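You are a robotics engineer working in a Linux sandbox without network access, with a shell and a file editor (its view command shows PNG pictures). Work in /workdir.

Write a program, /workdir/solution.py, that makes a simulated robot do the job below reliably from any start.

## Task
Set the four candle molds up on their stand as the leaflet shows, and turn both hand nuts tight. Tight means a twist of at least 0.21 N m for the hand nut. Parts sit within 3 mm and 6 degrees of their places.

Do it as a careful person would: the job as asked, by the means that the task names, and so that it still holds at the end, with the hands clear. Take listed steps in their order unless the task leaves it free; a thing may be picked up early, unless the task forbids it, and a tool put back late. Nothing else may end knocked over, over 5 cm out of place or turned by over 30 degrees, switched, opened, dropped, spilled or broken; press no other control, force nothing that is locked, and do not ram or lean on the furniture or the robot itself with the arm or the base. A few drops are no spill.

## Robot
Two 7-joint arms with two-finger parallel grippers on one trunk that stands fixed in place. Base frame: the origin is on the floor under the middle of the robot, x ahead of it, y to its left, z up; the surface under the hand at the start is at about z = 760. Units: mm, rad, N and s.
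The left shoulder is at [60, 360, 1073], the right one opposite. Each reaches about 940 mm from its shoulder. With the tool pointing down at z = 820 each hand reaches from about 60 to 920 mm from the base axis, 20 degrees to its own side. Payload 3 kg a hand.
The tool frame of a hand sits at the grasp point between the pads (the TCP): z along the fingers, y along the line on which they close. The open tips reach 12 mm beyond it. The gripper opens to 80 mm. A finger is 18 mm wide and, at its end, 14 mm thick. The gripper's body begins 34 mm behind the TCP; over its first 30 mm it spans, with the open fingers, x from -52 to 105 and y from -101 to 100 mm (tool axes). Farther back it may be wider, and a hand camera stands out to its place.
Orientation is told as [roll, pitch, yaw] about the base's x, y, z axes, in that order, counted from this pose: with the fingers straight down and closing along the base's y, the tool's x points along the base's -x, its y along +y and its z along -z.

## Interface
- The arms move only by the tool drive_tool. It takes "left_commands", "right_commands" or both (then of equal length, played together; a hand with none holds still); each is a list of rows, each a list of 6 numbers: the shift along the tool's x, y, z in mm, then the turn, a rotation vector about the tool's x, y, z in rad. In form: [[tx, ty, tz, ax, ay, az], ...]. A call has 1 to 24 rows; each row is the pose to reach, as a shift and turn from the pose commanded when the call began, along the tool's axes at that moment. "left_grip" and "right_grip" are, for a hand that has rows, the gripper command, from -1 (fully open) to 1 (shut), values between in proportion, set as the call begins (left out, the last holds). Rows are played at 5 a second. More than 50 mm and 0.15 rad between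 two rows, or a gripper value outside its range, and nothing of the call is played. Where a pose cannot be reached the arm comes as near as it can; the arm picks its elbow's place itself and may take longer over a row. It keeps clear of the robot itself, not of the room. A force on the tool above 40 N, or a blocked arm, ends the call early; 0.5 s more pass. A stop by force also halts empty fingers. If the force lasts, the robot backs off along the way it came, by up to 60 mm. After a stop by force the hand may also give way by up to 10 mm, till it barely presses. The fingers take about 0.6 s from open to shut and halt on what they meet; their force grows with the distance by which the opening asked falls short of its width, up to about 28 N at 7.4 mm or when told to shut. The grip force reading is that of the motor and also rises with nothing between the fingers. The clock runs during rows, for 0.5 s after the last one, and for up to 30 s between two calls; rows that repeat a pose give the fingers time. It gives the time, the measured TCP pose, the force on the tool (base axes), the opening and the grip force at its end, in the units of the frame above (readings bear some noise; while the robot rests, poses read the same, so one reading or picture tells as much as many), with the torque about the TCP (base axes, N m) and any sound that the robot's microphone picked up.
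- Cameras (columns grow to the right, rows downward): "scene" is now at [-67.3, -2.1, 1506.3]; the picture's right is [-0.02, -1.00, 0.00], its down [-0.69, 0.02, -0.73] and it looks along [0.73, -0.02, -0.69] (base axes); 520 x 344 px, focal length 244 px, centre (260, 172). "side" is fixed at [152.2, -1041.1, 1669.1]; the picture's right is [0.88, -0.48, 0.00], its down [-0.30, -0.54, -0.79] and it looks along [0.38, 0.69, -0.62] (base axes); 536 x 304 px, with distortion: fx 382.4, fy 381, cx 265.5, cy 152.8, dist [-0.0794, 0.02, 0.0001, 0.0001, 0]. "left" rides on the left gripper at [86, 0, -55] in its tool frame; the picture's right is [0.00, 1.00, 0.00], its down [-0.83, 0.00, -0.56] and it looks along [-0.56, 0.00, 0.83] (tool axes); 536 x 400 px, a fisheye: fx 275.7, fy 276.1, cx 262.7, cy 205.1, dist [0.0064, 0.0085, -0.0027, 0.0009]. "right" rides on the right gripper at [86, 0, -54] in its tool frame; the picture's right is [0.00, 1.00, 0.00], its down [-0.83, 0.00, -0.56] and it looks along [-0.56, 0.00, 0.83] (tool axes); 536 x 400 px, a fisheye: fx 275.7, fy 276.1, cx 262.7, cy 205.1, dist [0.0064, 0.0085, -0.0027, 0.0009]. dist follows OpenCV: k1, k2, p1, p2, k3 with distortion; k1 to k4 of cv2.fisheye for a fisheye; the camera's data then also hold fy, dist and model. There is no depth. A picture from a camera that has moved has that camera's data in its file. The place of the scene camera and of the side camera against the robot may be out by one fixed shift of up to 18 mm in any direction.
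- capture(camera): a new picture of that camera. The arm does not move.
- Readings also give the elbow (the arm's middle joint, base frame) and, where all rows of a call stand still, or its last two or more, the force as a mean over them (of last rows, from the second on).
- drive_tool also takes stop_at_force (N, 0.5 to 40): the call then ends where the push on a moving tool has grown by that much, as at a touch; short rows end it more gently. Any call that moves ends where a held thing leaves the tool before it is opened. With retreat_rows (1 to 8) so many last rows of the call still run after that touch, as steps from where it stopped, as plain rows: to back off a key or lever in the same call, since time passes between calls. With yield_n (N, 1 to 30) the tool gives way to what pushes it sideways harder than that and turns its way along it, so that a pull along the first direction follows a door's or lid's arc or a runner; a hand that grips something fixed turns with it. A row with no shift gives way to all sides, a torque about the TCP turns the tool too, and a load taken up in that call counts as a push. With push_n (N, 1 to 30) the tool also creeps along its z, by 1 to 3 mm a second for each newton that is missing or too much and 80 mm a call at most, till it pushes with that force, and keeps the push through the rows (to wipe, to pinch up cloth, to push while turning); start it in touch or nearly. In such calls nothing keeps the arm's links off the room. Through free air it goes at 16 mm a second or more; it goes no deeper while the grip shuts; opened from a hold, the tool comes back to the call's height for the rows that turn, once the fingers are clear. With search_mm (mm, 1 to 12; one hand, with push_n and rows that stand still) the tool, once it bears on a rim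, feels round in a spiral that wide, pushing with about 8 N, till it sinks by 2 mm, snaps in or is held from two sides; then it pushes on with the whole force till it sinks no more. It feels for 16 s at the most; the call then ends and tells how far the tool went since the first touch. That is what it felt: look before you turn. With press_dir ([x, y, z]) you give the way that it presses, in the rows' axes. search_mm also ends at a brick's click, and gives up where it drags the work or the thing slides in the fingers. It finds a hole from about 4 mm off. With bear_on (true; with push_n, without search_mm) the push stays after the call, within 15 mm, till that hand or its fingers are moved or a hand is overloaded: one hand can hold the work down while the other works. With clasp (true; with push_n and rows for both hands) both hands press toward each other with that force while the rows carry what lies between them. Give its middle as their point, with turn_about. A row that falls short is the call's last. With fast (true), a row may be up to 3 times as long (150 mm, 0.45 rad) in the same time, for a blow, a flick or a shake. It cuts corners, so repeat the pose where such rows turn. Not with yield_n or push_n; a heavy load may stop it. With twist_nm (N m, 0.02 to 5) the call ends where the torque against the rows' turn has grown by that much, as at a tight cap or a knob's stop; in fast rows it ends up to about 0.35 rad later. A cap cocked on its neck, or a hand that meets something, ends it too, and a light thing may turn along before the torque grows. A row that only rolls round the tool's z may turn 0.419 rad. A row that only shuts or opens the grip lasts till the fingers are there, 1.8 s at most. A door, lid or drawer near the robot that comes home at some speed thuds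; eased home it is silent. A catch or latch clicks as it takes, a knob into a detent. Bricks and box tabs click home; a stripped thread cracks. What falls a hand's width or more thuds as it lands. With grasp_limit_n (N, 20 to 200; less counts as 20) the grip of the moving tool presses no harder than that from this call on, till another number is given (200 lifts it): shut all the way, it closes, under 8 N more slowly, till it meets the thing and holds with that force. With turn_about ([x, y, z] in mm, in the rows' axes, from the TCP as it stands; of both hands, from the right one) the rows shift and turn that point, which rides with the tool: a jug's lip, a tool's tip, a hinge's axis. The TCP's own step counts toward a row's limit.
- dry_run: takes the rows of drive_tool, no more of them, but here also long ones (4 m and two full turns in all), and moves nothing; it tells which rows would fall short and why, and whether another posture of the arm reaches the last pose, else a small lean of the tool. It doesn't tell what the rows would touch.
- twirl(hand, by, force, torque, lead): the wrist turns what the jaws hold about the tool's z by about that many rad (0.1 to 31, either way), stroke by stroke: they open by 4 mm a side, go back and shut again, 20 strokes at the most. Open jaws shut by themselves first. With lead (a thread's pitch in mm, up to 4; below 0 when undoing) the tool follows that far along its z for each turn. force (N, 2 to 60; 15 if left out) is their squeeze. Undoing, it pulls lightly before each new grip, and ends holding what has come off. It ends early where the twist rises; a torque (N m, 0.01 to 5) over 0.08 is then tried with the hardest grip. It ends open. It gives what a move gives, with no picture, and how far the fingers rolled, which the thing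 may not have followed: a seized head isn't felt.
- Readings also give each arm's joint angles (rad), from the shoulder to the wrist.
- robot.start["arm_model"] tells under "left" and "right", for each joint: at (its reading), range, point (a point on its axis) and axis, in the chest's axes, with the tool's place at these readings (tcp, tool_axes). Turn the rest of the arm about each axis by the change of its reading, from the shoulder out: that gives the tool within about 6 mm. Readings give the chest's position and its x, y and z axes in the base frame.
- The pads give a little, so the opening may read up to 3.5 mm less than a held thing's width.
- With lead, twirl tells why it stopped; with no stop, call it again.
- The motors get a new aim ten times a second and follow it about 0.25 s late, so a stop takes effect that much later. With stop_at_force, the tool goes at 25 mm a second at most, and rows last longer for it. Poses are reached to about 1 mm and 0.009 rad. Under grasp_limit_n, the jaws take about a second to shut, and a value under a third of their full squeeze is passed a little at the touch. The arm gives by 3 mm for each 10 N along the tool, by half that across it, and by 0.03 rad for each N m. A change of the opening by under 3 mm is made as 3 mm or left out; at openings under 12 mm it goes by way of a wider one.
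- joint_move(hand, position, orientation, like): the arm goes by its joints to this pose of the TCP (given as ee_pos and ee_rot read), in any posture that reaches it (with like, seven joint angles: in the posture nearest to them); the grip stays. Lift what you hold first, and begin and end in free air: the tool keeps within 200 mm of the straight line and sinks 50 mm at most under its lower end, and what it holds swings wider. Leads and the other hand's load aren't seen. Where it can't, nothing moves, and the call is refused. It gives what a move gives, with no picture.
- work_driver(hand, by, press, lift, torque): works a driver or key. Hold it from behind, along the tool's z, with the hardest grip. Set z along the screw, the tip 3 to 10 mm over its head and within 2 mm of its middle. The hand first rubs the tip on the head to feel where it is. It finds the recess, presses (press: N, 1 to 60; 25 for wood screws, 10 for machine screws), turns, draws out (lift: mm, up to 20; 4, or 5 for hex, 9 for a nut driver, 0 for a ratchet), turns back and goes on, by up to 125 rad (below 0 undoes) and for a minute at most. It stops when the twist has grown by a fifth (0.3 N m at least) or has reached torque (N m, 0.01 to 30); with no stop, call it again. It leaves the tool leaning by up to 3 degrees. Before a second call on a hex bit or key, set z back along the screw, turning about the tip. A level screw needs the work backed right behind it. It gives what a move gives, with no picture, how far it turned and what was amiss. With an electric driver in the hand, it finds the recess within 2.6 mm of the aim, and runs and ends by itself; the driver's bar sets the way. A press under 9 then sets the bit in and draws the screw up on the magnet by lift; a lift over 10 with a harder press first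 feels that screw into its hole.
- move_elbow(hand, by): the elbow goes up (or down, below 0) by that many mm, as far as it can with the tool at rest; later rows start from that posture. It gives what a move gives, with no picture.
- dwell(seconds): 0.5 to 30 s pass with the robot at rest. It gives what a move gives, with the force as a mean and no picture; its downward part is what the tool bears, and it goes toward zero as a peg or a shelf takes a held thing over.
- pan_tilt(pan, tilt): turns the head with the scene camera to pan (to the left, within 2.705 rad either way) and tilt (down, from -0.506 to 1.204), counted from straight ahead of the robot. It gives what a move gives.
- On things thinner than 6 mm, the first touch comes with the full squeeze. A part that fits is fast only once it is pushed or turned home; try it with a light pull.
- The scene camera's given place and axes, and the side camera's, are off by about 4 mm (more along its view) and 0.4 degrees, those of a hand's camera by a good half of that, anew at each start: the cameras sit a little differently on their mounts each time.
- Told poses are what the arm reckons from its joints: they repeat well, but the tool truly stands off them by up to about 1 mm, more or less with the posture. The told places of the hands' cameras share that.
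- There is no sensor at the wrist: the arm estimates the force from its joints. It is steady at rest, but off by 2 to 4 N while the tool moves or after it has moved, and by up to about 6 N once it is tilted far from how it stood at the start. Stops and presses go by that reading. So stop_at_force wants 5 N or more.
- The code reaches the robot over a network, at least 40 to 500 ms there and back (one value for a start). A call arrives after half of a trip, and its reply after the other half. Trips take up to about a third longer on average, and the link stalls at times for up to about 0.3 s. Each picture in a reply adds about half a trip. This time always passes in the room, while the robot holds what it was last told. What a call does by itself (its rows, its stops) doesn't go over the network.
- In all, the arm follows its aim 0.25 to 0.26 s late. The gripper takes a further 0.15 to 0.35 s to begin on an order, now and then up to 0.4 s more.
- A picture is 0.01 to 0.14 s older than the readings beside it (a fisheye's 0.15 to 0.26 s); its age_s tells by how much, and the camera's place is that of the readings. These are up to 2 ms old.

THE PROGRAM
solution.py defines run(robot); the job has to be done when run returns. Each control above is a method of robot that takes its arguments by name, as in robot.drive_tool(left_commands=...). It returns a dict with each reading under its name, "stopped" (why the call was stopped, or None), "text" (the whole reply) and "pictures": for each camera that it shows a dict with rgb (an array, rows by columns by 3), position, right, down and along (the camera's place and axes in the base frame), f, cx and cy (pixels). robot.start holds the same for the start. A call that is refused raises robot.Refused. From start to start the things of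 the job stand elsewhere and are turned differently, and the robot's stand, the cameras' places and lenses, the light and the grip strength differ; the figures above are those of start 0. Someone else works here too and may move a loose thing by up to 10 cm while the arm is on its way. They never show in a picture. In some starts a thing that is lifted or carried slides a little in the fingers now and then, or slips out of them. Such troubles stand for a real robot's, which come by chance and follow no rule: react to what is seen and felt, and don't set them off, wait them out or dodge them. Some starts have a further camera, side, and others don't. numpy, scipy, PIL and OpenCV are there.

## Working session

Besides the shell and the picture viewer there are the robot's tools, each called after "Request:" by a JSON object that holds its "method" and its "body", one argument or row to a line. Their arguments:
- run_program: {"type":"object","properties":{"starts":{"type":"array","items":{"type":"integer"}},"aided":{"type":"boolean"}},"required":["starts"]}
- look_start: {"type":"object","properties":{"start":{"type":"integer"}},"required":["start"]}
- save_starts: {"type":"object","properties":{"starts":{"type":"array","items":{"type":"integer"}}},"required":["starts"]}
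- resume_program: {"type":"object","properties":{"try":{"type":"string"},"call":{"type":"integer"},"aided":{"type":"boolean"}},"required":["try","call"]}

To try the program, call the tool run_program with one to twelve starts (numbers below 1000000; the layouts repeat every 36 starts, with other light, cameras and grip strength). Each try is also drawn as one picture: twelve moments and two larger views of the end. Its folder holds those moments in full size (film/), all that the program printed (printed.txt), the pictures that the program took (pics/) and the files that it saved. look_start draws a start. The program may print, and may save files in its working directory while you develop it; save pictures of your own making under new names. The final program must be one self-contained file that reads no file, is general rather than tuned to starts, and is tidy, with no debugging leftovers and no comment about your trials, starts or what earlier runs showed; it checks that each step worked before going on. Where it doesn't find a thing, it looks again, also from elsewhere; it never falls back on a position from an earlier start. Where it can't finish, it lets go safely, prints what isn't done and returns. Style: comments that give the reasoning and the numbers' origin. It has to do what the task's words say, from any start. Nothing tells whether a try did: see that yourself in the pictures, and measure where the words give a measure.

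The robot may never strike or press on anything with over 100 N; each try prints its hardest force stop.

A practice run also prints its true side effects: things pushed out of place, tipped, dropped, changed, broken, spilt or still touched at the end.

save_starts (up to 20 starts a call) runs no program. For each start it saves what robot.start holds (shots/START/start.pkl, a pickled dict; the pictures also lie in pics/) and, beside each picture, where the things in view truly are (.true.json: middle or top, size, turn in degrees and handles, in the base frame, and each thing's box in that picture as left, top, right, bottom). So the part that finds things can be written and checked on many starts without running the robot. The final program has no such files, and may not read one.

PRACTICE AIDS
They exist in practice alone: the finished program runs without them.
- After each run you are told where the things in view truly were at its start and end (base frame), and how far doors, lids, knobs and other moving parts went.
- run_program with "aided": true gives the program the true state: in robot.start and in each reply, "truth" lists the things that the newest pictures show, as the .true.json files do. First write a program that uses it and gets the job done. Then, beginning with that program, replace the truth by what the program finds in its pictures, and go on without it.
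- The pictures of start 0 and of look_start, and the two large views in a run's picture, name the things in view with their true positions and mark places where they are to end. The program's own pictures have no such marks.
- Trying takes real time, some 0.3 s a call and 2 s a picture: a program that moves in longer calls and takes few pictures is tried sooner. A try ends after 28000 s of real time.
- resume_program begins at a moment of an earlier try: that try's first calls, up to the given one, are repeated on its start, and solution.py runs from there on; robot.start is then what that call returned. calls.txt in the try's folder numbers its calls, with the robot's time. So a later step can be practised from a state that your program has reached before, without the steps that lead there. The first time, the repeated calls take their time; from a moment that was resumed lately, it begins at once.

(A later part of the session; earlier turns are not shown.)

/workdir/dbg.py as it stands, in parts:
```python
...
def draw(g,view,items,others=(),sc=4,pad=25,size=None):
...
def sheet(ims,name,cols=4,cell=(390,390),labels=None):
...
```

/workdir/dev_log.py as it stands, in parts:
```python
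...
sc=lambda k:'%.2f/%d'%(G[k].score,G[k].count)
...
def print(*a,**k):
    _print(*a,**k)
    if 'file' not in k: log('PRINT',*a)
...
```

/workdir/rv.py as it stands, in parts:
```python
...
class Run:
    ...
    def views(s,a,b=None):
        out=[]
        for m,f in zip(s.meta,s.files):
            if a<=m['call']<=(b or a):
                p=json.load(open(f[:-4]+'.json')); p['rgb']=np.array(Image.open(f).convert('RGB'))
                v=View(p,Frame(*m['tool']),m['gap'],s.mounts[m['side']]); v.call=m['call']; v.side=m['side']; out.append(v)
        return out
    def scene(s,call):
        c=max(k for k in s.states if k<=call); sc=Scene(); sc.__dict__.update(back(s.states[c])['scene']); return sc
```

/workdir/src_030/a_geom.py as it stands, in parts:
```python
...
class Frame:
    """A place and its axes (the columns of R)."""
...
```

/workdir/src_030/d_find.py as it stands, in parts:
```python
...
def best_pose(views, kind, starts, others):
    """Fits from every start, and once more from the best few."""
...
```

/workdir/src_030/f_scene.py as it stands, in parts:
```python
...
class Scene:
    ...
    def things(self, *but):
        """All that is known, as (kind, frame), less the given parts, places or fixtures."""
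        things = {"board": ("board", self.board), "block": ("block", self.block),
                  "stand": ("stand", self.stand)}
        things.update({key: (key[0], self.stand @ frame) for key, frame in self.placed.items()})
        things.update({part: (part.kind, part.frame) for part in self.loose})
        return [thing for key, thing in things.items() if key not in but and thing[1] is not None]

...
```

```bash
cd /workdir && ls runs | tail -15; for s in 184 190 199; do d=$(ls -d runs/030*$s* | head -1); echo == $d; cut -c1-200 $d/printed.txt | head -30; done; cat dev_log.py | head -80
```

```text
027_start145
028_start145
029_start145
030_start180
030_start182
030_start183
030_start184
030_start185
030_start188
030_start190
030_start192
030_start198
030_start199
030_start200
030_start213
== runs/030_start184
Looking again: the plug is not in the fingers (opening 0.0)
Looking again: no plug was found that a hand can take to the stand
Looking again: no plug was found that a hand can take to the stand
Looking again: no plug was found that a hand can take to the stand
Looking again: no plug was found that a hand can take to the stand
Looking again: no plug was found that a hand can take to the stand
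Looking again: no plug was found that a hand can take to the stand
Looking again: no plug was found that a hand can take to the stand
Looking again: no plug was found that a hand can take to the stand
Looking again: no plug was found that a hand can take to the stand
Not done: 1 plug(s) not in place, 4 pin(s) not in place, 4 tube(s) not in place, 1 bar(s) not in place, 2 nut(s) not in place, the nuts not tight
== runs/030_start190
Looking again: the pin is not in the fingers (opening 0.0)
Looking again: no pin was found that a hand can take to the stand
Looking again: no pin was found that a hand can take to the stand
Looking again: no pin was found that a hand can take to the stand
Looking again: no pin was found that a hand can take to the stand
Looking again: no pin was found that a hand can take to the stand
Looking again: no pin was found that a hand can take to the stand
Looking again: no pin was found that a hand can take to the stand
Looking again: no pin was found that a hand can take to the stand
Looking again: no pin was found that a hand can take to the stand
Not done: 1 pin(s) not in place, 4 tube(s) not in place, 1 bar(s) not in place, 2 nut(s) not in place, the nuts not tight
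== runs/030_start199
Looking again: the bar is not in the fingers (opening 0.0)
Looking again: a nut is not where it was seen
Looking again: the right arm did not get to its goal: stopped in row 14 (right hand): the held thing left the tool; the commanded pose is now the measured one
Looking again: no nut was found that a hand can take to the stand
Looking again: no nut was found that a hand can take to the stand
Looking again: no nut was found that a hand can take to the stand
Looking again: no nut was found that a hand can take to the stand
Looking again: no nut was found that a hand can take to the stand
Looking again: no nut was found that a hand can take to the stand
Looking again: no nut was found that a hand can take to the stand
Not done: 1 nut(s) not in place, the nuts not tight


# ======== development harness ========
import pickle, time, os, traceback, sys
NAME={'plug':'mold plug','tube':'mold tube','nut':'hand nut','pin':'wick pin','bar':'clamp bar','stand':'mold stand'}
LOG=open('log.txt','w'); G={'truth':[],'calls':0,'t':0,'elbow':0,'views':[]}
def log(*a): print('[%d %.0fs]'%(G['calls'],G['t']),*a,file=LOG,flush=True)
np.set_printoptions(precision=1,suppress=True,linewidth=200)
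class Spy:
    def __init__(s,r): s.r=r; s.start=r.start; s.Refused=r.Refused
    def __getattr__(s,n):
        def call(**k):
            G['calls']+=1; r=getattr(s.r,n)(**k); G['t']=r.get('time',G['t'])
            if 'truth' in r and n=='capture': G['truth']=r['truth']
            if 'left_elbow' in r: G['elbow']=max(G['elbow'],r['left_elbow'][1])
            if r['stopped'] and 'stop_at_force' not in k or n=='twirl': log('  stop',n,r['stopped'],[l for l in r['text'].split('\n') if 'rolled' in l or 'strokes' in l],*([r[k['hand']+'_ee_pos'],r[k['hand']+'_torque']] if n=='twirl' else []))
            for l in r['text'].split('\n'):
                if 'sound' in l or 'heard' in l or 'left the' in l: log('  SOUND',l)
            return r
        return call
def true_near(kind,frame):
    c=frame.out(Z*({'stand':69}.get(kind) or HEIGHT[kind]/2)); T=[t for t in G['truth'] if t['name']==NAME.get(kind) and 'size' in t]
    if not T: return ''
    t=min(T,key=lambda t:np.linalg.norm(np.array(t['centre'])-c)); return 'err %s tilt %.1f/%d'%(c-t['centre'],frame.tilt,t['tilt'])
_fit=fit
def fit(views,kind,*a,**k):
    f=_fit(views,kind,*a,**k); f.serial=G['n']=G.get('n',0)+1; G[kind]=f; return f
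_lp=leaning_pin
def leaning_pin(*a):
    G['pin']=f=_lp(*a); return f
_bp=best_pose
def best_pose(v,kind,*a):
    f=_bp(v,kind,*a)
    if f: G[kind]=f
    return f
def wrap_(cls,name,after=None,before=None):
    f=getattr(cls,name)
    def g(s,*a,**k):
        if before: before(s,*a,**k)
        try: r=f(s,*a,**k)
        except Trouble as e:
            if after and cls is Scene: log('  FAIL',name,e,{k:'%.2f/%d'%(G[k].score,G[k].count) for k in HEIGHT if k in G})
            raise
        if after: after(s,r,*a,**k)
        return r
    setattr(cls,name,g)
sc=lambda k:'%.2f/%d'%(G[k].score,G[k].count)
def _look(h,v): G['views'].append(dict(call=G['calls'],side=h.side,tool=(v.tool.p,v.tool.R),gap=v.gap,mount=(h.mount.p,h.mount.R)))
wrap_(Hand,'look',_look)
wrap_(Hand,'feel',lambda h,r,*g,force:log('   feel',force,r,'off',h.pose.p-g[-1].p,'gap',h.gap,(h.stopped or '')[:60] if r and 'touch' not in (h.stopped or '') else ''))
wrap_(Scene,'follow',lambda s,r,p,v:log('   follow',p.kind,p.frame.p,sc(p.kind),true_near(p.kind,p.frame)))
wrap_(Scene,'follow_stand',lambda s,r,*a:log('   stand',s.stand.p,'%.2f'%s.stand.yaw,sc('stand')))
wrap_(Scene,'see_placed',lambda s,r,v,k,y,*a:log('   placed',k,y,r,(s.placed[k,y].p if r else s.stand.into(G[k].frame.p))-[0,y,SEAT[k]],sc(k),true_near(k,s.stand@s.placed[k,y]) if r else ''))
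wrap_(Job,'see_load',lambda j,r,v:log('   load',j.load.frame.p,sc(j.load.kind),(v.tool@j.load.frame).p,true_near(j.load.kind,v.tool@j.load.frame)))
wrap_(Scene,'see_stuck',lambda s,r,v,k,y:log('   stuck?',k,y,sc(k)))
wrap_(Job,'calibrate',lambda j,r,v:log(' calib',j.hand.side,j.hand.mount.p,G['stand'].frame.p,sc('stand')))
wrap_(Job,'inspect',lambda j,r,p,up:log(' inspect',p.kind,p.middle,'%.0f'%p.frame.tilt,up,sc(p.kind)))
wrap_(Job,'survey',lambda j,r:log('SURVEY board',j.scene.board.p,'block',j.scene.block.p,' '.join('%s(%d,%d,%d|%d)'%(p.kind,*p.middle,p.frame.tilt) for p in j.scene.loose),'missing',{k:j.scene.missing(k) for k in STEPS if j.scene.missing(k)}))
def _save(j,kind):
    hs=[{k:v for k,v in h.__dict__.items() if k!='robot'} for h in(j.right,j.left)]
    def plain(o):
        if isinstance(o,Frame): return ('F',o.p,o.R)
        if isinstance(o,Part): return ('P',plain(o.__dict__))
        if isinstance(o,dict): return {k:plain(v) for k,v in o.items()}
        if isinstance(o,(list,tuple)): return type(o)(plain(v) for v in o)
        return o
    G.setdefault('states',{})[G['calls']]=plain(dict(hands=hs,scene=j.scene.__dict__,side=j.hand.side,turns=j.nut_turns))
def _move(j,m,kind):
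    if m is None: return log('MOVE none',kind)
    log('MOVE',m.part.kind,m.hand.side,m.part.middle,'->',m.place if m.place is not None else m.put.p,'cost %.1f'%m.cost,'yaw %.0f->%.0f'%((m.frame@m.grip).yaw,m.put.yaw),'lean %.0f'%np.degrees(np.arctan2(-m.grip.R[2,0],-m.grip.R[2,2])))
wrap_(Job,'next_move',_move,_save)
wrap_(Job,'turn_nut',before=lambda j,y,t:(_save(j,0),log('MOVE turn',y,t)))
_mv=Hand.move
def _fr(h,f): return '%s yaw %.0f z %s roll %.0f slack %.0f'%(f.p,f.yaw,np.round(f.R[:,2]*100),h.roll(f.p,f.R),h.slack(f.p,f.R[:,2]))
def _mvlog(h,*goals,**k):
    a=h.aim
    try: _mv(h,*goals,**k)
    except Trouble:
        log('  STUCK from',_fr(h,a),'at',_fr(h,h.pose),'goals',[_fr(h,g) for g in goals],[l for l in h.said.split('\n') if not l.startswith(('chest','head','right_' if h.sign>0 else 'left_'))]); raise
    if G.get('dry'): log('  moved',_fr(h,h.pose),[l for l in h.said.split('\n') if l.startswith((h.side+'_joint',h.side+'_elbow'))])
```

```bash
cd /workdir && for s in 184 190 199; do d=runs/030_start$s; echo == $d; grep -E "inspect|SURVEY|MOVE none|feel 8" $d/log.txt | tail -22 | cut -c1-220 | sed -e 's/board.*block \[[^]]*\]//' ; done; sed -n 80,140p dev_log.py
```

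```text
== runs/030_start184
[307 822s] SURVEY  pin(812,-428,838|2) pin(813,-373,838|2) pin(858,-428,838|2) pin(862,-373,838|2) tube(858,198,814|0) tube(876,39,813|0) tube(706,192,813|0) tube(
[307 822s] MOVE none plug
[343 928s]  inspect plug [677.6 -16.6 787.6] 125 True 0.58/119
[352 954s]  inspect plug [ 667.5 -300.   793.8] 36 True 0.38/249
[352 954s] SURVEY  pin(812,-428,838|2) pin(813,-373,838|2) pin(858,-428,838|2) pin(862,-373,838|2) tube(858,198,814|0) tube(876,39,813|0) tube(706,192,814|0) tube(
[352 954s] MOVE none plug
[388 1059s]  inspect plug [ 659.4 -300.   789.1] 105 True 0.43/205
[397 1086s]  inspect plug [666.8 -19.1 793.8] 33 True 0.40/213
[397 1086s] SURVEY  pin(812,-428,838|2) pin(813,-373,838|2) pin(858,-428,838|2) pin(862,-373,838|2) tube(876,39,813|0) tube(706,193,814|0) tube(816,60,813|0) tube(
[397 1086s] MOVE none plug
[433 1192s]  inspect plug [675.5 -20.2 787.4] 24 True 0.70/127
[442 1218s]  inspect plug [ 667.4 -299.9  793.8] 37 True 0.34/242
[442 1218s] SURVEY  pin(812,-428,838|3) pin(812,-373,838|2) pin(858,-428,838|3) pin(862,-373,838|2) tube(858,198,814|0) tube(876,39,813|0) tube(707,192,813|0) tube
[442 1218s] MOVE none plug
[478 1323s]  inspect plug [ 667.7 -299.6  794.1] 37 True 0.39/236
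[487 1350s]  inspect plug [667.3 -20.  795.9] 36 True 0.41/216
[487 1350s] SURVEY  pin(812,-428,838|3) pin(812,-373,838|2) pin(858,-428,838|2) pin(862,-373,838|2) tube(858,198,814|0) tube(877,39,813|0) tube(707,193,814|0) tube
[487 1350s] MOVE none plug
[523 1455s]  inspect plug [667.2 -19.9 794.9] 35 True 0.41/212
[532 1481s]  inspect plug [ 667.7 -299.6  794.5] 36 True 0.39/246
[532 1481s] SURVEY  pin(812,-428,838|2) pin(813,-373,838|2) pin(858,-428,838|2) pin(862,-373,838|2) tube(876,39,813|0) tube(707,192,814|0) tube(816,60,813|0) tube(
[532 1481s] MOVE none plug
== runs/030_start190
[1004 2464s]  inspect pin [688.9 -72.  782.3] 80 False 0.42/131
[1014 2486s]  inspect tube [778.9  62.8 811.1] 0 False 0.63/389
[1024 2510s]  inspect tube [919.4 -42.3 782.3] 86 False 0.57/247
[1033 2532s]  inspect tube [ 918.2 -141.5  788.3] 89 False 0.52/273
[1042 2554s]  inspect tube [ 676.1 -200.8  790.3] 89 False 0.63/102
[1052 2578s]  inspect tube [927.8 263.6 778.3] 93 False 0.14/320
[1061 2601s]  inspect tube [881.5 250.6 777.8] 101 False 0.11/270
[1071 2625s]  inspect tube [ 676.2 -232.8  784.8] 79 False 0.45/144
[1080 2662s]  inspect pin [ 689.9 -291.4  793.7] 93 True 0.45/102
[1089 2685s]  inspect pin [ 687.  -173.5  790.6] 86 True 0.37/210
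[1098 2707s]  inspect pin [ 700.5 -225.8  787. ] 84 True 0.42/236
[1098 2707s] SURVEY  tube(783,-11,811|0) tube(825,148,809|0) tube(693,143,810|0) bar(669,-210,788|0) nut(586,-416,779|0) nut(666,-561,779|0) missing {'pin': 1, 'tu
[1098 2707s] MOVE none pin
[1134 2793s]  inspect pin [ 587.  -356.4  788. ] 96 False 0.43/262
[1143 2816s]  inspect pin [ 691.9 -245.6  792.2] 93 False 0.41/96
[1152 2838s]  inspect pin [ 697.2 -179.9  778. ] 75 False 0.47/92
[1161 2872s]  inspect pin [ 632.8 -246.9  776.5] 77 True 0.62/65
[1170 2895s]  inspect pin [ 649.1 -160.2  796.4] 92 True 0.54/101
[1179 2918s]  inspect pin [ 685.8 -173.9  784.7] 81 True 0.31/225
[1188 2940s]  inspect pin [ 690.8 -228.8  788.8] 84 True 0.43/226
[1188 2940s] SURVEY  tube(783,-11,811|0) tube(778,62,811|0) tube(825,147,809|0) tube(692,143,808|0) bar(669,-210,788|0) nut(586,-416,779|0) nut(667,-561,779|0) mis
[1188 2940s] MOVE none pin
== runs/030_start199
[862 2398s]  inspect nut [ 962.3 -386.4  780.2] 67 False 0.33/255
[871 2427s]  inspect nut [ 680.4 -210.3  780.5] 38 False 0.44/261
[881 2457s]  inspect nut [549.2 237.9 781.9] 117 False 0.36/293
[890 2509s]  inspect nut [ 770.1 -121.1  800.8] 25 True 0.41/192
[890 2509s] SURVEY   missing {'nut': 1}
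[890 2509s] MOVE none nut
[926 2616s]  inspect nut [ 650.2 -212.1  784.3] 70 False 0.46/239
[935 2644s]  inspect nut [ 962.6 -386.2  780. ] 67 False 0.36/294
[944 2673s]  inspect nut [ 679.1 -210.3  780.7] 37 False 0.41/152
[953 2726s]  inspect nut [ 771.6 -175.6  806.7] 33 True 0.31/158
[961 2750s]  inspect nut [ 768.7 -242.2  806.8] 44 True 0.38/182
[961 2750s] SURVEY   missing {'nut': 1}
[961 2750s] MOVE none nut
[998 2859s]  inspect nut [ 650.6 -215.6  771.1] 0 False 0.43/218
[1006 2883s]  inspect nut [ 909.5 -214.6  769.6] 73 False 0.71/95
[1015 2911s]  inspect nut [ 686.4 -209.8  780.9] 45 False 0.44/259
[1024 2939s]  inspect nut [ 966.6 -385.   776.6] 91 False 0.36/245
[1032 2989s]  inspect nut [ 771.8 -190.4  800.6] 32 True 0.40/131
[1040 3012s]  inspect nut [ 763.1 -243.6  802.7] 82 True 0.41/169
[1048 3036s]  inspect nut [ 771.7 -240.2  800.9] 29 True 0.32/120
[1048 3036s] SURVEY   missing {'nut': 1}
[1048 3036s] MOVE none nut
    if G.get('dry'): log('  moved',_fr(h,h.pose),[l for l in h.said.split('\n') if l.startswith((h.side+'_joint',h.side+'_elbow'))])
Hand.move=_mvlog
_print=print
def print(*a,**k):
    _print(*a,**k)
    if 'file' not in k: log('PRINT',*a)
wrap_(Job,'push_clear',lambda j,r,k:log('PUSHED',k,j.hand.side,j.hand.aim.p))
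wrap_(Job,'draw_stand_near',lambda j,r:log('DRAWN',j.scene.stand.p,j.scene.stand.yaw),lambda j:log('DRAW',j.scene.stand.p,j.scene.stand.yaw))
_ws=Job.ways_to_stud
def _ways(j,y):
    if G.get('drops',{}).pop('draw',None): return []
    return _ws(j,y)
Job.ways_to_stud=_ways
STOP=None
_step=Job.do_next
def _next(j):
    if STOP and j.scene.step()==STOP: j.nut_turns=[]; return
    _step(j)
Job.do_next=_next
DROPS=None
_ins=Job.insert
def _insert(j,y,pose):
    kind,h=j.load.kind,j.hand; n=G.setdefault('carried',{}); n[kind]=n.get(kind,0)+1
    if G.get('drops',{}).get(kind)==n[kind]:
        rng=G['rng']; over=j.aloft(j.holding(j.scene.seat(kind,y),pose,0)); top=j.aloft(h.aim,over)
        way=h.route(h.aim,top,ROW_MM)+[top]*2+h.route(top,over,ROW_MM); i=int(rng.integers(0,max(1,int(.7*len(way)))))
        if kind=='bar': i=min(i,2)
        if i: h.play(way[:i])
        log('FORCED DROP',kind,h.pose.p)
        if not h.stopped: h.play((way[i:]+way[-1:]*4)[:5],**{h.side+'_grip':float(np.clip(1-(WIDTH[kind]+25)/40,-1,1))})
        h.grip(0); raise Trouble('forced drop')
    return _ins(j,y,pose)
Job.insert=_insert
RESUME=None
def run(robot):
    j=Job(Spy(robot)); t=time.process_time()
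    if DROPS and not RESUME:
        G['rng']=rng=np.random.default_rng(int(robot.start['pictures']['scene']['rgb'].astype(int).sum()))
        G['drops']={k:int(rng.integers(1,len(STEPS.get(k,[0]))+1)) for k in DROPS[int(rng.integers(len(DROPS)))]}; log('DROPS',G['drops'])
    if RESUME:
        def back(o):
            if isinstance(o,tuple) and o and isinstance(o[0],str) and o[0]=='F': return Frame(o[1],o[2])
            if isinstance(o,tuple) and o and isinstance(o[0],str) and o[0]=='P': p=Part.__new__(Part); p.__dict__.update(back(o[1])); return p
            if isinstance(o,dict): return {k:back(v) for k,v in o.items()}
            if isinstance(o,(list,tuple)): return type(o)(back(v) for v in o)
            return o
        s=back(pickle.loads(RESUME[1])); G['calls']=RESUME[0]
        for h,d in zip((j.right,j.left),s['hands']):
            h.__dict__.update(d)
            if RESUME[2]: h.read(robot.start); h.aim=h.pose
        j.scene.__dict__.update(s['scene']); j.hand=getattr(j,s['side']); j.calibrated=True; j.nut_turns=s.get('turns',j.nut_turns)
        if not RESUME[2]: real=j.survey; j.survey=lambda:setattr(j,'survey',real); free=j.free_hand; j.free_hand=lambda:setattr(j,'free_hand',free)
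    try: j.work()
    finally:
        log('END cpu %.0f'%(time.process_time()-t),'elbow',G['elbow'],sorted(j.scene.placed))
        pickle.dump(dict(views=G['views'],states=G.get('states')),open('state.pkl','wb'))
```

```bash
cd /workdir && grep -H " inspect" runs/02[1-9]*/log.txt runs/030*/log.txt | awk '{split($NF,a,"/"); if (a[1]>0.66) print}' | sed -e 's#runs/##; s#/log.txt##' | awk '{split($NF,a,"/"); printf "%s merit %.0f\n",$0,a[2]*(a[1]-0.5)}' | sort -k1,1 | cut -c1-140
```

```text
021_start114:[37 100s]  inspect nut [ 650.2 -541.5  776. ] 91 False 0.84/285 merit 97
021_start117:[37 98s]  inspect nut [ 580.6 -148.7  781.5] 7 False 0.88/240 merit 91
021_start119:[36 87s]  inspect tube [868.  248.8 813.1] 0 False 0.92/387 merit 163
021_start129:[114 266s]  inspect plug [731.9 212.4 781.1] 37 False 0.91/327 merit 134
021_start129:[36 90s]  inspect plug [732.1 212.9 780.9] 37 False 0.94/329 merit 145
021_start131:[37 86s]  inspect plug [565.5  27.7 783.3] 31 False 0.84/356 merit 121
021_start133:[36 95s]  inspect plug [564.5 229.7 781. ] 32 False 0.87/353 merit 131
021_start136:[37 107s]  inspect nut [ 684.1 -533.9  775.6] 56 False 0.89/254 merit 99
021_start137:[36 96s]  inspect plug [742.2 213.8 781.9] 45 False 0.94/363 merit 160
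021_start137:[500 1132s]  inspect tube [859.2  75.2 792.2] 88 False 0.71/324 merit 68
021_start137:[537 1224s]  inspect tube [859.3  75.3 792. ] 89 False 0.72/324 merit 71
021_start137:[574 1315s]  inspect tube [859.2  75.3 792.5] 89 False 0.72/323 merit 71
021_start137:[78 210s]  inspect plug [742.6 213.6 781.9] 45 False 0.92/361 merit 152
021_start139:[37 96s]  inspect plug [564.8 -35.8 779.4] 35 False 0.92/361 merit 152
021_start142:[37 109s]  inspect nut [ 687.5 -483.6  775.4] 54 False 0.89/251 merit 98
021_start143:[36 102s]  inspect tube [745.4 195.1 779.4] 89 False 0.80/203 merit 61
021_start143:[45 128s]  inspect plug [568.1  72.8 782.1] 41 False 0.94/355 merit 156
022_start145:[426 797s]  inspect nut [ 713.7 -280.6  781.9] 179 False 0.86/324 merit 117
022_start145:[469 908s]  inspect nut [ 713.5 -280.9  781.6] 178 False 0.87/324 merit 120
022_start145:[512 1017s]  inspect nut [ 713.7 -280.8  781.9] 178 False 0.88/324 merit 123
022_start145:[556 1129s]  inspect nut [ 713.7 -280.8  781.8] 179 False 0.90/324 merit 130
022_start145:[599 1240s]  inspect nut [ 713.6 -280.8  781.8] 179 False 0.91/324 merit 133
022_start145:[643 1355s]  inspect nut [ 713.8 -280.7  782.2] 179 False 0.88/324 merit 123
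022_start145:[686 1464s]  inspect nut [ 713.6 -280.8  781.8] 179 False 0.89/324 merit 126
022_start159:[221 438s]  inspect tube [769.2 154.5 790.8] 89 False 0.80/273 merit 82
022_start161:[283 678s]  inspect tube [897.7 164.  791. ] 90 False 0.72/227 merit 50
022_start161:[293 705s]  inspect nut [ 684.  -435.   772.5] 50 False 0.88/251 merit 95
022_start161:[356 885s]  inspect tube [882.6 161.7 791.4] 90 False 0.80/273 merit 82
022_start161:[36 106s]  inspect plug [846.8 316.  780.5] 31 False 0.93/324 merit 139
022_start161:[366 912s]  inspect nut [ 684.1 -434.8  772.8] 50 False 0.88/251 merit 95
022_start161:[46 134s]  inspect nut [ 684.  -434.7  772.7] 51 False 0.88/251 merit 95
022_start161:[466 1169s]  inspect nut [ 684.1 -435.1  772.2] 50 False 0.88/251 merit 95
022_start166:[237 482s]  inspect tube [877.5 118.1 791.5] 91 False 0.83/259 merit 85
022_start166:[336 698s]  inspect tube [877.4 118.4 791.1] 91 False 0.80/270 merit 81
022_start171:[274 619s]  inspect tube [799.5 262.  780.6] 88 False 0.83/273 merit 90
022_start171:[399 924s]  inspect tube [799.3 261.8 781.1] 88 False 0.74/273 merit 66
022_start173:[36 89s]  inspect plug [741.6 212.3 781.4] 46 False 0.83/358 merit 118
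022_start173:[439 872s]  inspect nut [ 775.7 -443.1  783.8] 26 False 0.89/227 merit 89
026_start145:[477 917s]  inspect nut [629.5  23.4 787. ] 92 False 0.85/284 merit 99
026_start145:[520 1037s]  inspect nut [584.8 -13.6 786.3] 92 False 0.88/277 merit 105
027_start145:[84 187s]  inspect tube [805.4 119.2 812.2] 0 False 0.77/387 merit 104
030_start180:[395 854s]  inspect tube [716.3  69.9 792. ] 89 False 0.77/216 merit 58
030_start183:[212 438s]  inspect pin [ 761.3 -362.3  790.4] 103 False 0.84/272 merit 92
030_start183:[266 558s]  inspect pin [ 761.2 -362.3  790. ] 104 False 0.88/272 merit 103
030_start183:[302 644s]  inspect pin [ 761.4 -362.1  790.1] 103 False 0.87/272 merit 101
030_start183:[37 95s]  inspect plug [565.2 114.  778.5] 30 False 0.76/353 merit 92
030_start183:[421 927s]  inspect tube [858.8 183.7 812.6] 0 False 0.67/387 merit 66
030_start183:[430 949s]  inspect tube [779.6 166.9 812.3] 0 False 0.68/387 merit 70
030_start183:[46 119s]  inspect plug [666.  214.6 778.1] 35 False 0.74/326 merit 78
030_start183:[529 1189s]  inspect pin [ 761.2 -362.5  790.8] 104 False 0.84/272 merit 92
030_start183:[565 1277s]  inspect pin [ 761.3 -362.2  790.4] 103 False 0.85/272 merit 95
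030_start183:[600 1354s]  inspect tube [858.9 184.2 812.3] 0 False 0.72/387 merit 85
030_start183:[700 1594s]  inspect pin [ 761.2 -362.1  790.4] 104 False 0.86/272 merit 98
030_start183:[736 1682s]  inspect pin [ 761.3 -362.1  790.1] 103 False 0.86/272 merit 98
030_start184:[37 103s]  inspect plug [565.7 -83.1 781.7] 32 False 0.87/360 merit 133
030_start184:[433 1192s]  inspect plug [675.5 -20.2 787.4] 24 True 0.70/127 merit 25
030_start185:[37 95s]  inspect plug [566.3 178.2 784.4] 37 False 0.89/356 merit 139
030_start190:[172 347s]  inspect pin [640.  -95.2 767.3] 87 False 1.00/2 merit 1
030_start190:[594 1417s]  inspect pin [ 692.9 -238.7  790. ] 90 False 0.67/60 merit 10
030_start190:[684 1655s]  inspect pin [ 694.9 -202.1  788.2] 102 False 0.73/15 merit 3
030_start190:[847 2067s]  inspect tube [783.5 -11.  811.6] 0 False 0.87/388 merit 144
030_start192:[37 99s]  inspect nut [ 557.8 -145.9  775.9] 93 False 0.75/287 merit 72
030_start192:[412 900s]  inspect nut [ 558.5 -145.1  775.2] 100 False 0.70/288 merit 58
030_start192:[85 226s]  inspect nut [ 558.1 -145.9  775.8] 94 False 0.70/288 merit 58
030_start198:[333 769s]  inspect tube [605.9  88.1 790.5] 91 False 0.80/216 merit 65
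030_start198:[37 104s]  inspect plug [564.1  71.8 780.6] 26 False 0.88/351 merit 133
030_start198:[46 130s]  inspect plug [566.7 181.3 780.4] 41 False 0.93/357 merit 154
030_start199:[1006 2883s]  inspect nut [ 909.5 -214.6  769.6] 73 False 0.71/95 merit 20
030_start199:[359 829s]  inspect nut [ 656.8 -539.   775.2] 91 False 0.86/282 merit 102
030_start199:[36 104s]  inspect plug [635.5 216.  779.4] 32 False 0.94/331 merit 146
030_start199:[428 1007s]  inspect nut [ 657.  -539.1  775.2] 89 False 0.87/282 merit 104
030_start199:[46 132s]  inspect nut [ 657.  -538.8  775.6] 90 False 0.84/283 merit 96
030_start200:[37 104s]  inspect plug [566.5 -77.  779.2] 35 False 0.91/355 merit 146
```

```bash
cd /workdir && grep -H " inspect" runs/02[1-9]*/log.txt runs/030*/log.txt | awk '{split($NF,a,"/"); if (a[1]>0.52 && a[1]<=0.68) print}' | sed -e 's#runs/##; s#/log.txt##' | awk '{split($NF,a,"/"); m=a[2]*(a[1]-0.5); if (m>14) printf "%s merit %.0f\n",$0,m}' | sort -k1,1 | cut -c1-140; grep -E "SURVEY|PUSH|MOVE" runs/030_start183/log.txt | sed -n 8,30p | sed -e 's/board.*block \[[^]]*\]//' | cut -c1-200
```

```text
030_start183:[312 667s]  inspect tube [858.5 183.8 812.4] 0 False 0.62/387 merit 46
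030_start183:[322 690s]  inspect tube [925.3 -19.8 778.3] 99 False 0.62/163 merit 20
030_start183:[331 713s]  inspect tube [ 677.9 -149.8  787.8] 88 False 0.65/123 merit 18
030_start183:[340 734s]  inspect tube [920.6 -89.4 787.1] 92 False 0.59/260 merit 23
030_start183:[421 927s]  inspect tube [858.8 183.7 812.6] 0 False 0.67/387 merit 66
030_start183:[430 949s]  inspect tube [779.6 166.9 812.3] 0 False 0.68/387 merit 70
030_start183:[440 973s]  inspect tube [921.3 -87.7 786.4] 96 False 0.60/262 merit 26
030_start183:[609 1376s]  inspect tube [779.5 167.3 812.2] 0 False 0.66/386 merit 62
030_start183:[619 1399s]  inspect tube [921.  -88.2 787.9] 92 False 0.65/207 merit 31
030_start183:[628 1421s]  inspect tube [918.9 -24.2 786.4] 90 False 0.63/157 merit 20
030_start190:[1014 2486s]  inspect tube [778.9  62.8 811.1] 0 False 0.63/389 merit 51
030_start190:[1024 2510s]  inspect tube [919.4 -42.3 782.3] 86 False 0.57/247 merit 17
030_start190:[414 945s]  inspect pin [ 694.  -202.1  790. ] 94 False 0.58/179 merit 14
030_start190:[585 1394s]  inspect pin [ 694.4 -202.6  788.4] 93 False 0.62/178 merit 21
030_start190:[694 1678s]  inspect tube [778.9  62.8 811.2] 0 False 0.63/389 merit 51
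030_start190:[857 2089s]  inspect tube [778.9  62.7 811.5] 0 False 0.57/389 merit 27
030_start190:[867 2113s]  inspect tube [919.3 -42.6 782.7] 86 False 0.57/252 merit 18
030_start199:[765 2080s]  inspect nut [ 908.5 -217.8  772.2] 75 False 0.61/137 merit 15
[164 331s] MOVE pin right [ 858.7 -428.9  835.1] -> 32.0 cost 1.9 yaw 130->120 lean -7
[212 438s] SURVEY  pin(862,-373,835|2) tube(871,38,810|0) tube(777,55,811|0) tube(858,183,811|0) tube(779,166,811|0) bar(671,-160,786|0) nut(700,-446,778|0) nut(631,-376,778|0) pin(761,-362,792|103) m
[212 438s] MOVE pin right [ 862.4 -373.8  835.2] -> 32.0 cost 3.5 yaw 140->120 lean -15
[230 471s] MOVE none pin
[230 471s] PUSHED pin right [ 801.2 -127.2  952.6]
[266 558s] SURVEY  tube(777,55,811|0) tube(871,38,810|0) tube(859,183,811|0) tube(779,166,811|0) bar(671,-160,786|0) nut(700,-445,778|0) nut(631,-376,778|0) pin(761,-362,792|103) missing {}
[266 558s] MOVE none pin
[266 558s] PUSHED pin right [ 761.  -362.5  889.5]
[386 850s] SURVEY  tube(777,55,811|0) tube(871,38,809|0) tube(779,166,812|0) bar(671,-160,787|0) nut(700,-445,778|0) nut(631,-375,778|0) pin(761,-362,791|103) missing {'tube': 1}
[386 850s] MOVE none pin
[386 850s] PUSHED pin right [ 765.4 -184.   954.2]
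[486 1088s] SURVEY  pin(807,-433,835|3) tube(777,55,811|0) tube(872,38,810|0) bar(671,-160,786|0) nut(701,-445,779|0) nut(631,-375,778|0) missing {'tube': 2}
[486 1088s] MOVE pin right [ 807.6 -433.3  835.2] -> 96.0 cost 0.3 yaw 40->180 lean -8
[529 1189s] SURVEY  tube(871,38,810|0) tube(779,166,812|0) tube(777,55,812|0) tube(859,183,812|0) bar(671,-160,787|0) nut(631,-376,778|0) nut(700,-446,779|0) pin(761,-362,792|103) missing {}
[529 1189s] MOVE none pin
[529 1189s] PUSHED pin right [ 761.6 -362.5  890.7]
[565 1277s] SURVEY  tube(872,38,809|0) tube(779,166,811|0) tube(859,184,810|0) tube(777,55,811|0) bar(671,-160,787|0) nut(631,-376,778|0) nut(701,-445,779|0) pin(761,-362,792|103) missing {}
[565 1277s] MOVE none pin
[565 1277s] PUSHED pin right [ 761.3 -363.   890.3]
[656 1493s] SURVEY  pin(808,-432,835|2) tube(777,55,811|0) tube(871,38,809|0) bar(671,-160,786|0) nut(631,-376,778|0) nut(700,-445,779|0) tube(859,184,812|0) missing {'tube': 1}
[656 1493s] MOVE pin right [ 808.3 -432.   835.5] -> 96.0 cost 0.4 yaw 20->180 lean -7
[700 1594s] SURVEY  tube(777,55,811|0) tube(872,38,809|0) tube(859,184,812|0) tube(779,167,811|0) bar(671,-160,786|0) nut(701,-445,778|0) nut(631,-375,778|0) pin(761,-362,791|103) missing {}
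[700 1594s] MOVE none pin
```

```bash
cd /workdir && cat rv.py dbg.py; grep -n "inspect tube \[778" runs/030_start190/log.txt | head; ls runs/030_start190 runs/030_start190/pics | head -20
```

```text
# views and states of a run, for offline work
from dbg import *
import sys,time,glob,os,json
g=load(*sorted(os.path.basename(f) for f in glob.glob('/workdir/src/*.py'))); globals().update(g)
np.set_printoptions(precision=1,suppress=True,linewidth=200)
def back(o):
    if isinstance(o,tuple) and o and isinstance(o[0],str) and o[0]=='F': return Frame(o[1],o[2])
    if isinstance(o,tuple) and o and isinstance(o[0],str) and o[0]=='P': p=Part.__new__(Part); p.__dict__.update(back(o[1])); return p
    if isinstance(o,dict): return {k:back(v) for k,v in o.items()}
    if isinstance(o,(list,tuple)): return type(o)(back(v) for v in o)
    return o
class Run:
    def __init__(s,name):
        s.d=sorted(glob.glob('/workdir/runs/%s*'%name))[0]; st=pickle.load(open(s.d+'/state.pkl','rb')); s.states=st['states'] or {}
        fs=sorted((f for f in glob.glob(s.d+'/pics/*.png') if not os.path.basename(f).startswith('000')),key=lambda f:int(os.path.basename(f).split('_')[0]))
        s.meta=st['views']; s.files=fs[-len(s.meta):] if len(fs)>=len(s.meta) else fs
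        s.mounts={m['side']:Frame(*m['mount']) for m in s.meta}
    def views(s,a,b=None):
        out=[]
        for m,f in zip(s.meta,s.files):
            if a<=m['call']<=(b or a):
                p=json.load(open(f[:-4]+'.json')); p['rgb']=np.array(Image.open(f).convert('RGB'))
                v=View(p,Frame(*m['tool']),m['gap'],s.mounts[m['side']]); v.call=m['call']; v.side=m['side']; out.append(v)
        return out
    def scene(s,call):
        c=max(k for k in s.states if k<=call); sc=Scene(); sc.__dict__.update(back(s.states[c])['scene']); return sc
import pickle, numpy as np, cv2
from PIL import Image
def load(*names):
    g={}
    exec('\n'.join(open('/workdir/src/'+n).read() for n in names),g)
    return g
def draw(g,view,items,others=(),sc=4,pad=25,size=None):
    im=cv2.resize(np.clip(view.rgb,0,255).astype(np.uint8),None,fx=sc,fy=sc,interpolation=cv2.INTER_CUBIC)
    allp=[]
    for kind,fr in items:
        e=g['visible_edges'](view,kind,fr,others)
        if not len(e): continue
        off,sure,_=g['match_edges'](view,e,2)
        px=view.project(e[:,:3]); allp.append(px)
        for p,o,s in zip(px,off,sure):
            c=(0,255,0) if abs(o)<1.2 and s>.15 else (255,0,255)
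            cv2.circle(im,tuple(int(round(v)) for v in (p+.5)*sc-.5),1,c,-1)
    if allp and pad is not None:
        a=np.vstack(allp); lo=np.maximum(a.min(0)-pad,0); hi=a.max(0)+pad
        im=im[int(lo[1]*sc):int(hi[1]*sc),int(lo[0]*sc):int(hi[0]*sc)]
    return np.ascontiguousarray(im[::-1,::-1])
def sheet(ims,name,cols=4,cell=(390,390),labels=None):
    rows=(len(ims)+cols-1)//cols
    W=np.zeros((rows*cell[1],cols*cell[0],3),np.uint8)
    for k,im in enumerate(ims):
        s=min(cell[0]/im.shape[1],cell[1]/im.shape[0]); im=cv2.resize(im,(int(im.shape[1]*s),int(im.shape[0]*s)),interpolation=cv2.INTER_AREA if s<1 else cv2.INTER_CUBIC)
        y,x=k//cols*cell[1],k%cols*cell[0]; W[y:y+im.shape[0],x:x+im.shape[1]]=im
        if labels: cv2.putText(W,str(labels[k]),(x+3,y+14),0,0.45,(255,255,0),1)
    Image.fromarray(W).save(name)
184:[694 1678s]  inspect tube [778.9  62.8 811.2] 0 False 0.63/389
205:[857 2089s]  inspect tube [778.9  62.7 811.5] 0 False 0.57/389
225:[1014 2486s]  inspect tube [778.9  62.8 811.1] 0 False 0.63/389
runs/030_start190:
calls.txt
film
film.png
log.txt
pics
printed.txt
solution.py
state.pkl

runs/030_start190/pics:
000_left.json
000_left.png
000_right.json
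000_right.png
000_scene.json
000_scene.png
000_side.json
000_side.png
006_right.json
```

```bash
cd /workdir && cat > t40.py <<'E'
from rv import *
r=Run('030_start190'); vs=r.views(846,857); sc=r.scene(900)
print([v.call for v in vs])
vs=vs[-3:]
fr=Frame((778.9,62.7,771.5)); others=[t for t in sc.things() if np.linalg.norm(t[1].p-fr.p)>10]
f=best_pose(vs,'tube',[fr],others); print(f.frame.p,f.score,f.count)
ims=[draw(g,v,[('tube',f.frame)],others) for v in vs]
r=Run('030_start183'); vs=r.views(300,312)[-3:]; sc=r.scene(400)
fr=Frame((858.5,183.8,772.4)); others=[t for t in sc.things() if np.linalg.norm(t[1].p-fr.p)>10]
f=best_pose(vs,'tube',[fr],others); print(f.frame.p,f.score,f.count)
ims+=[draw(g,v,[('tube',f.frame)],others) for v in vs]
sheet(ims,'o.png',3,(500,500))
E
python3 t40.py
```

```text
[847, 852, 854, 857]
[778.4  62.5 772.2] 0.5681233933161953 389
[859.4 184.2 772.1] 0.6175710594315246 387
```

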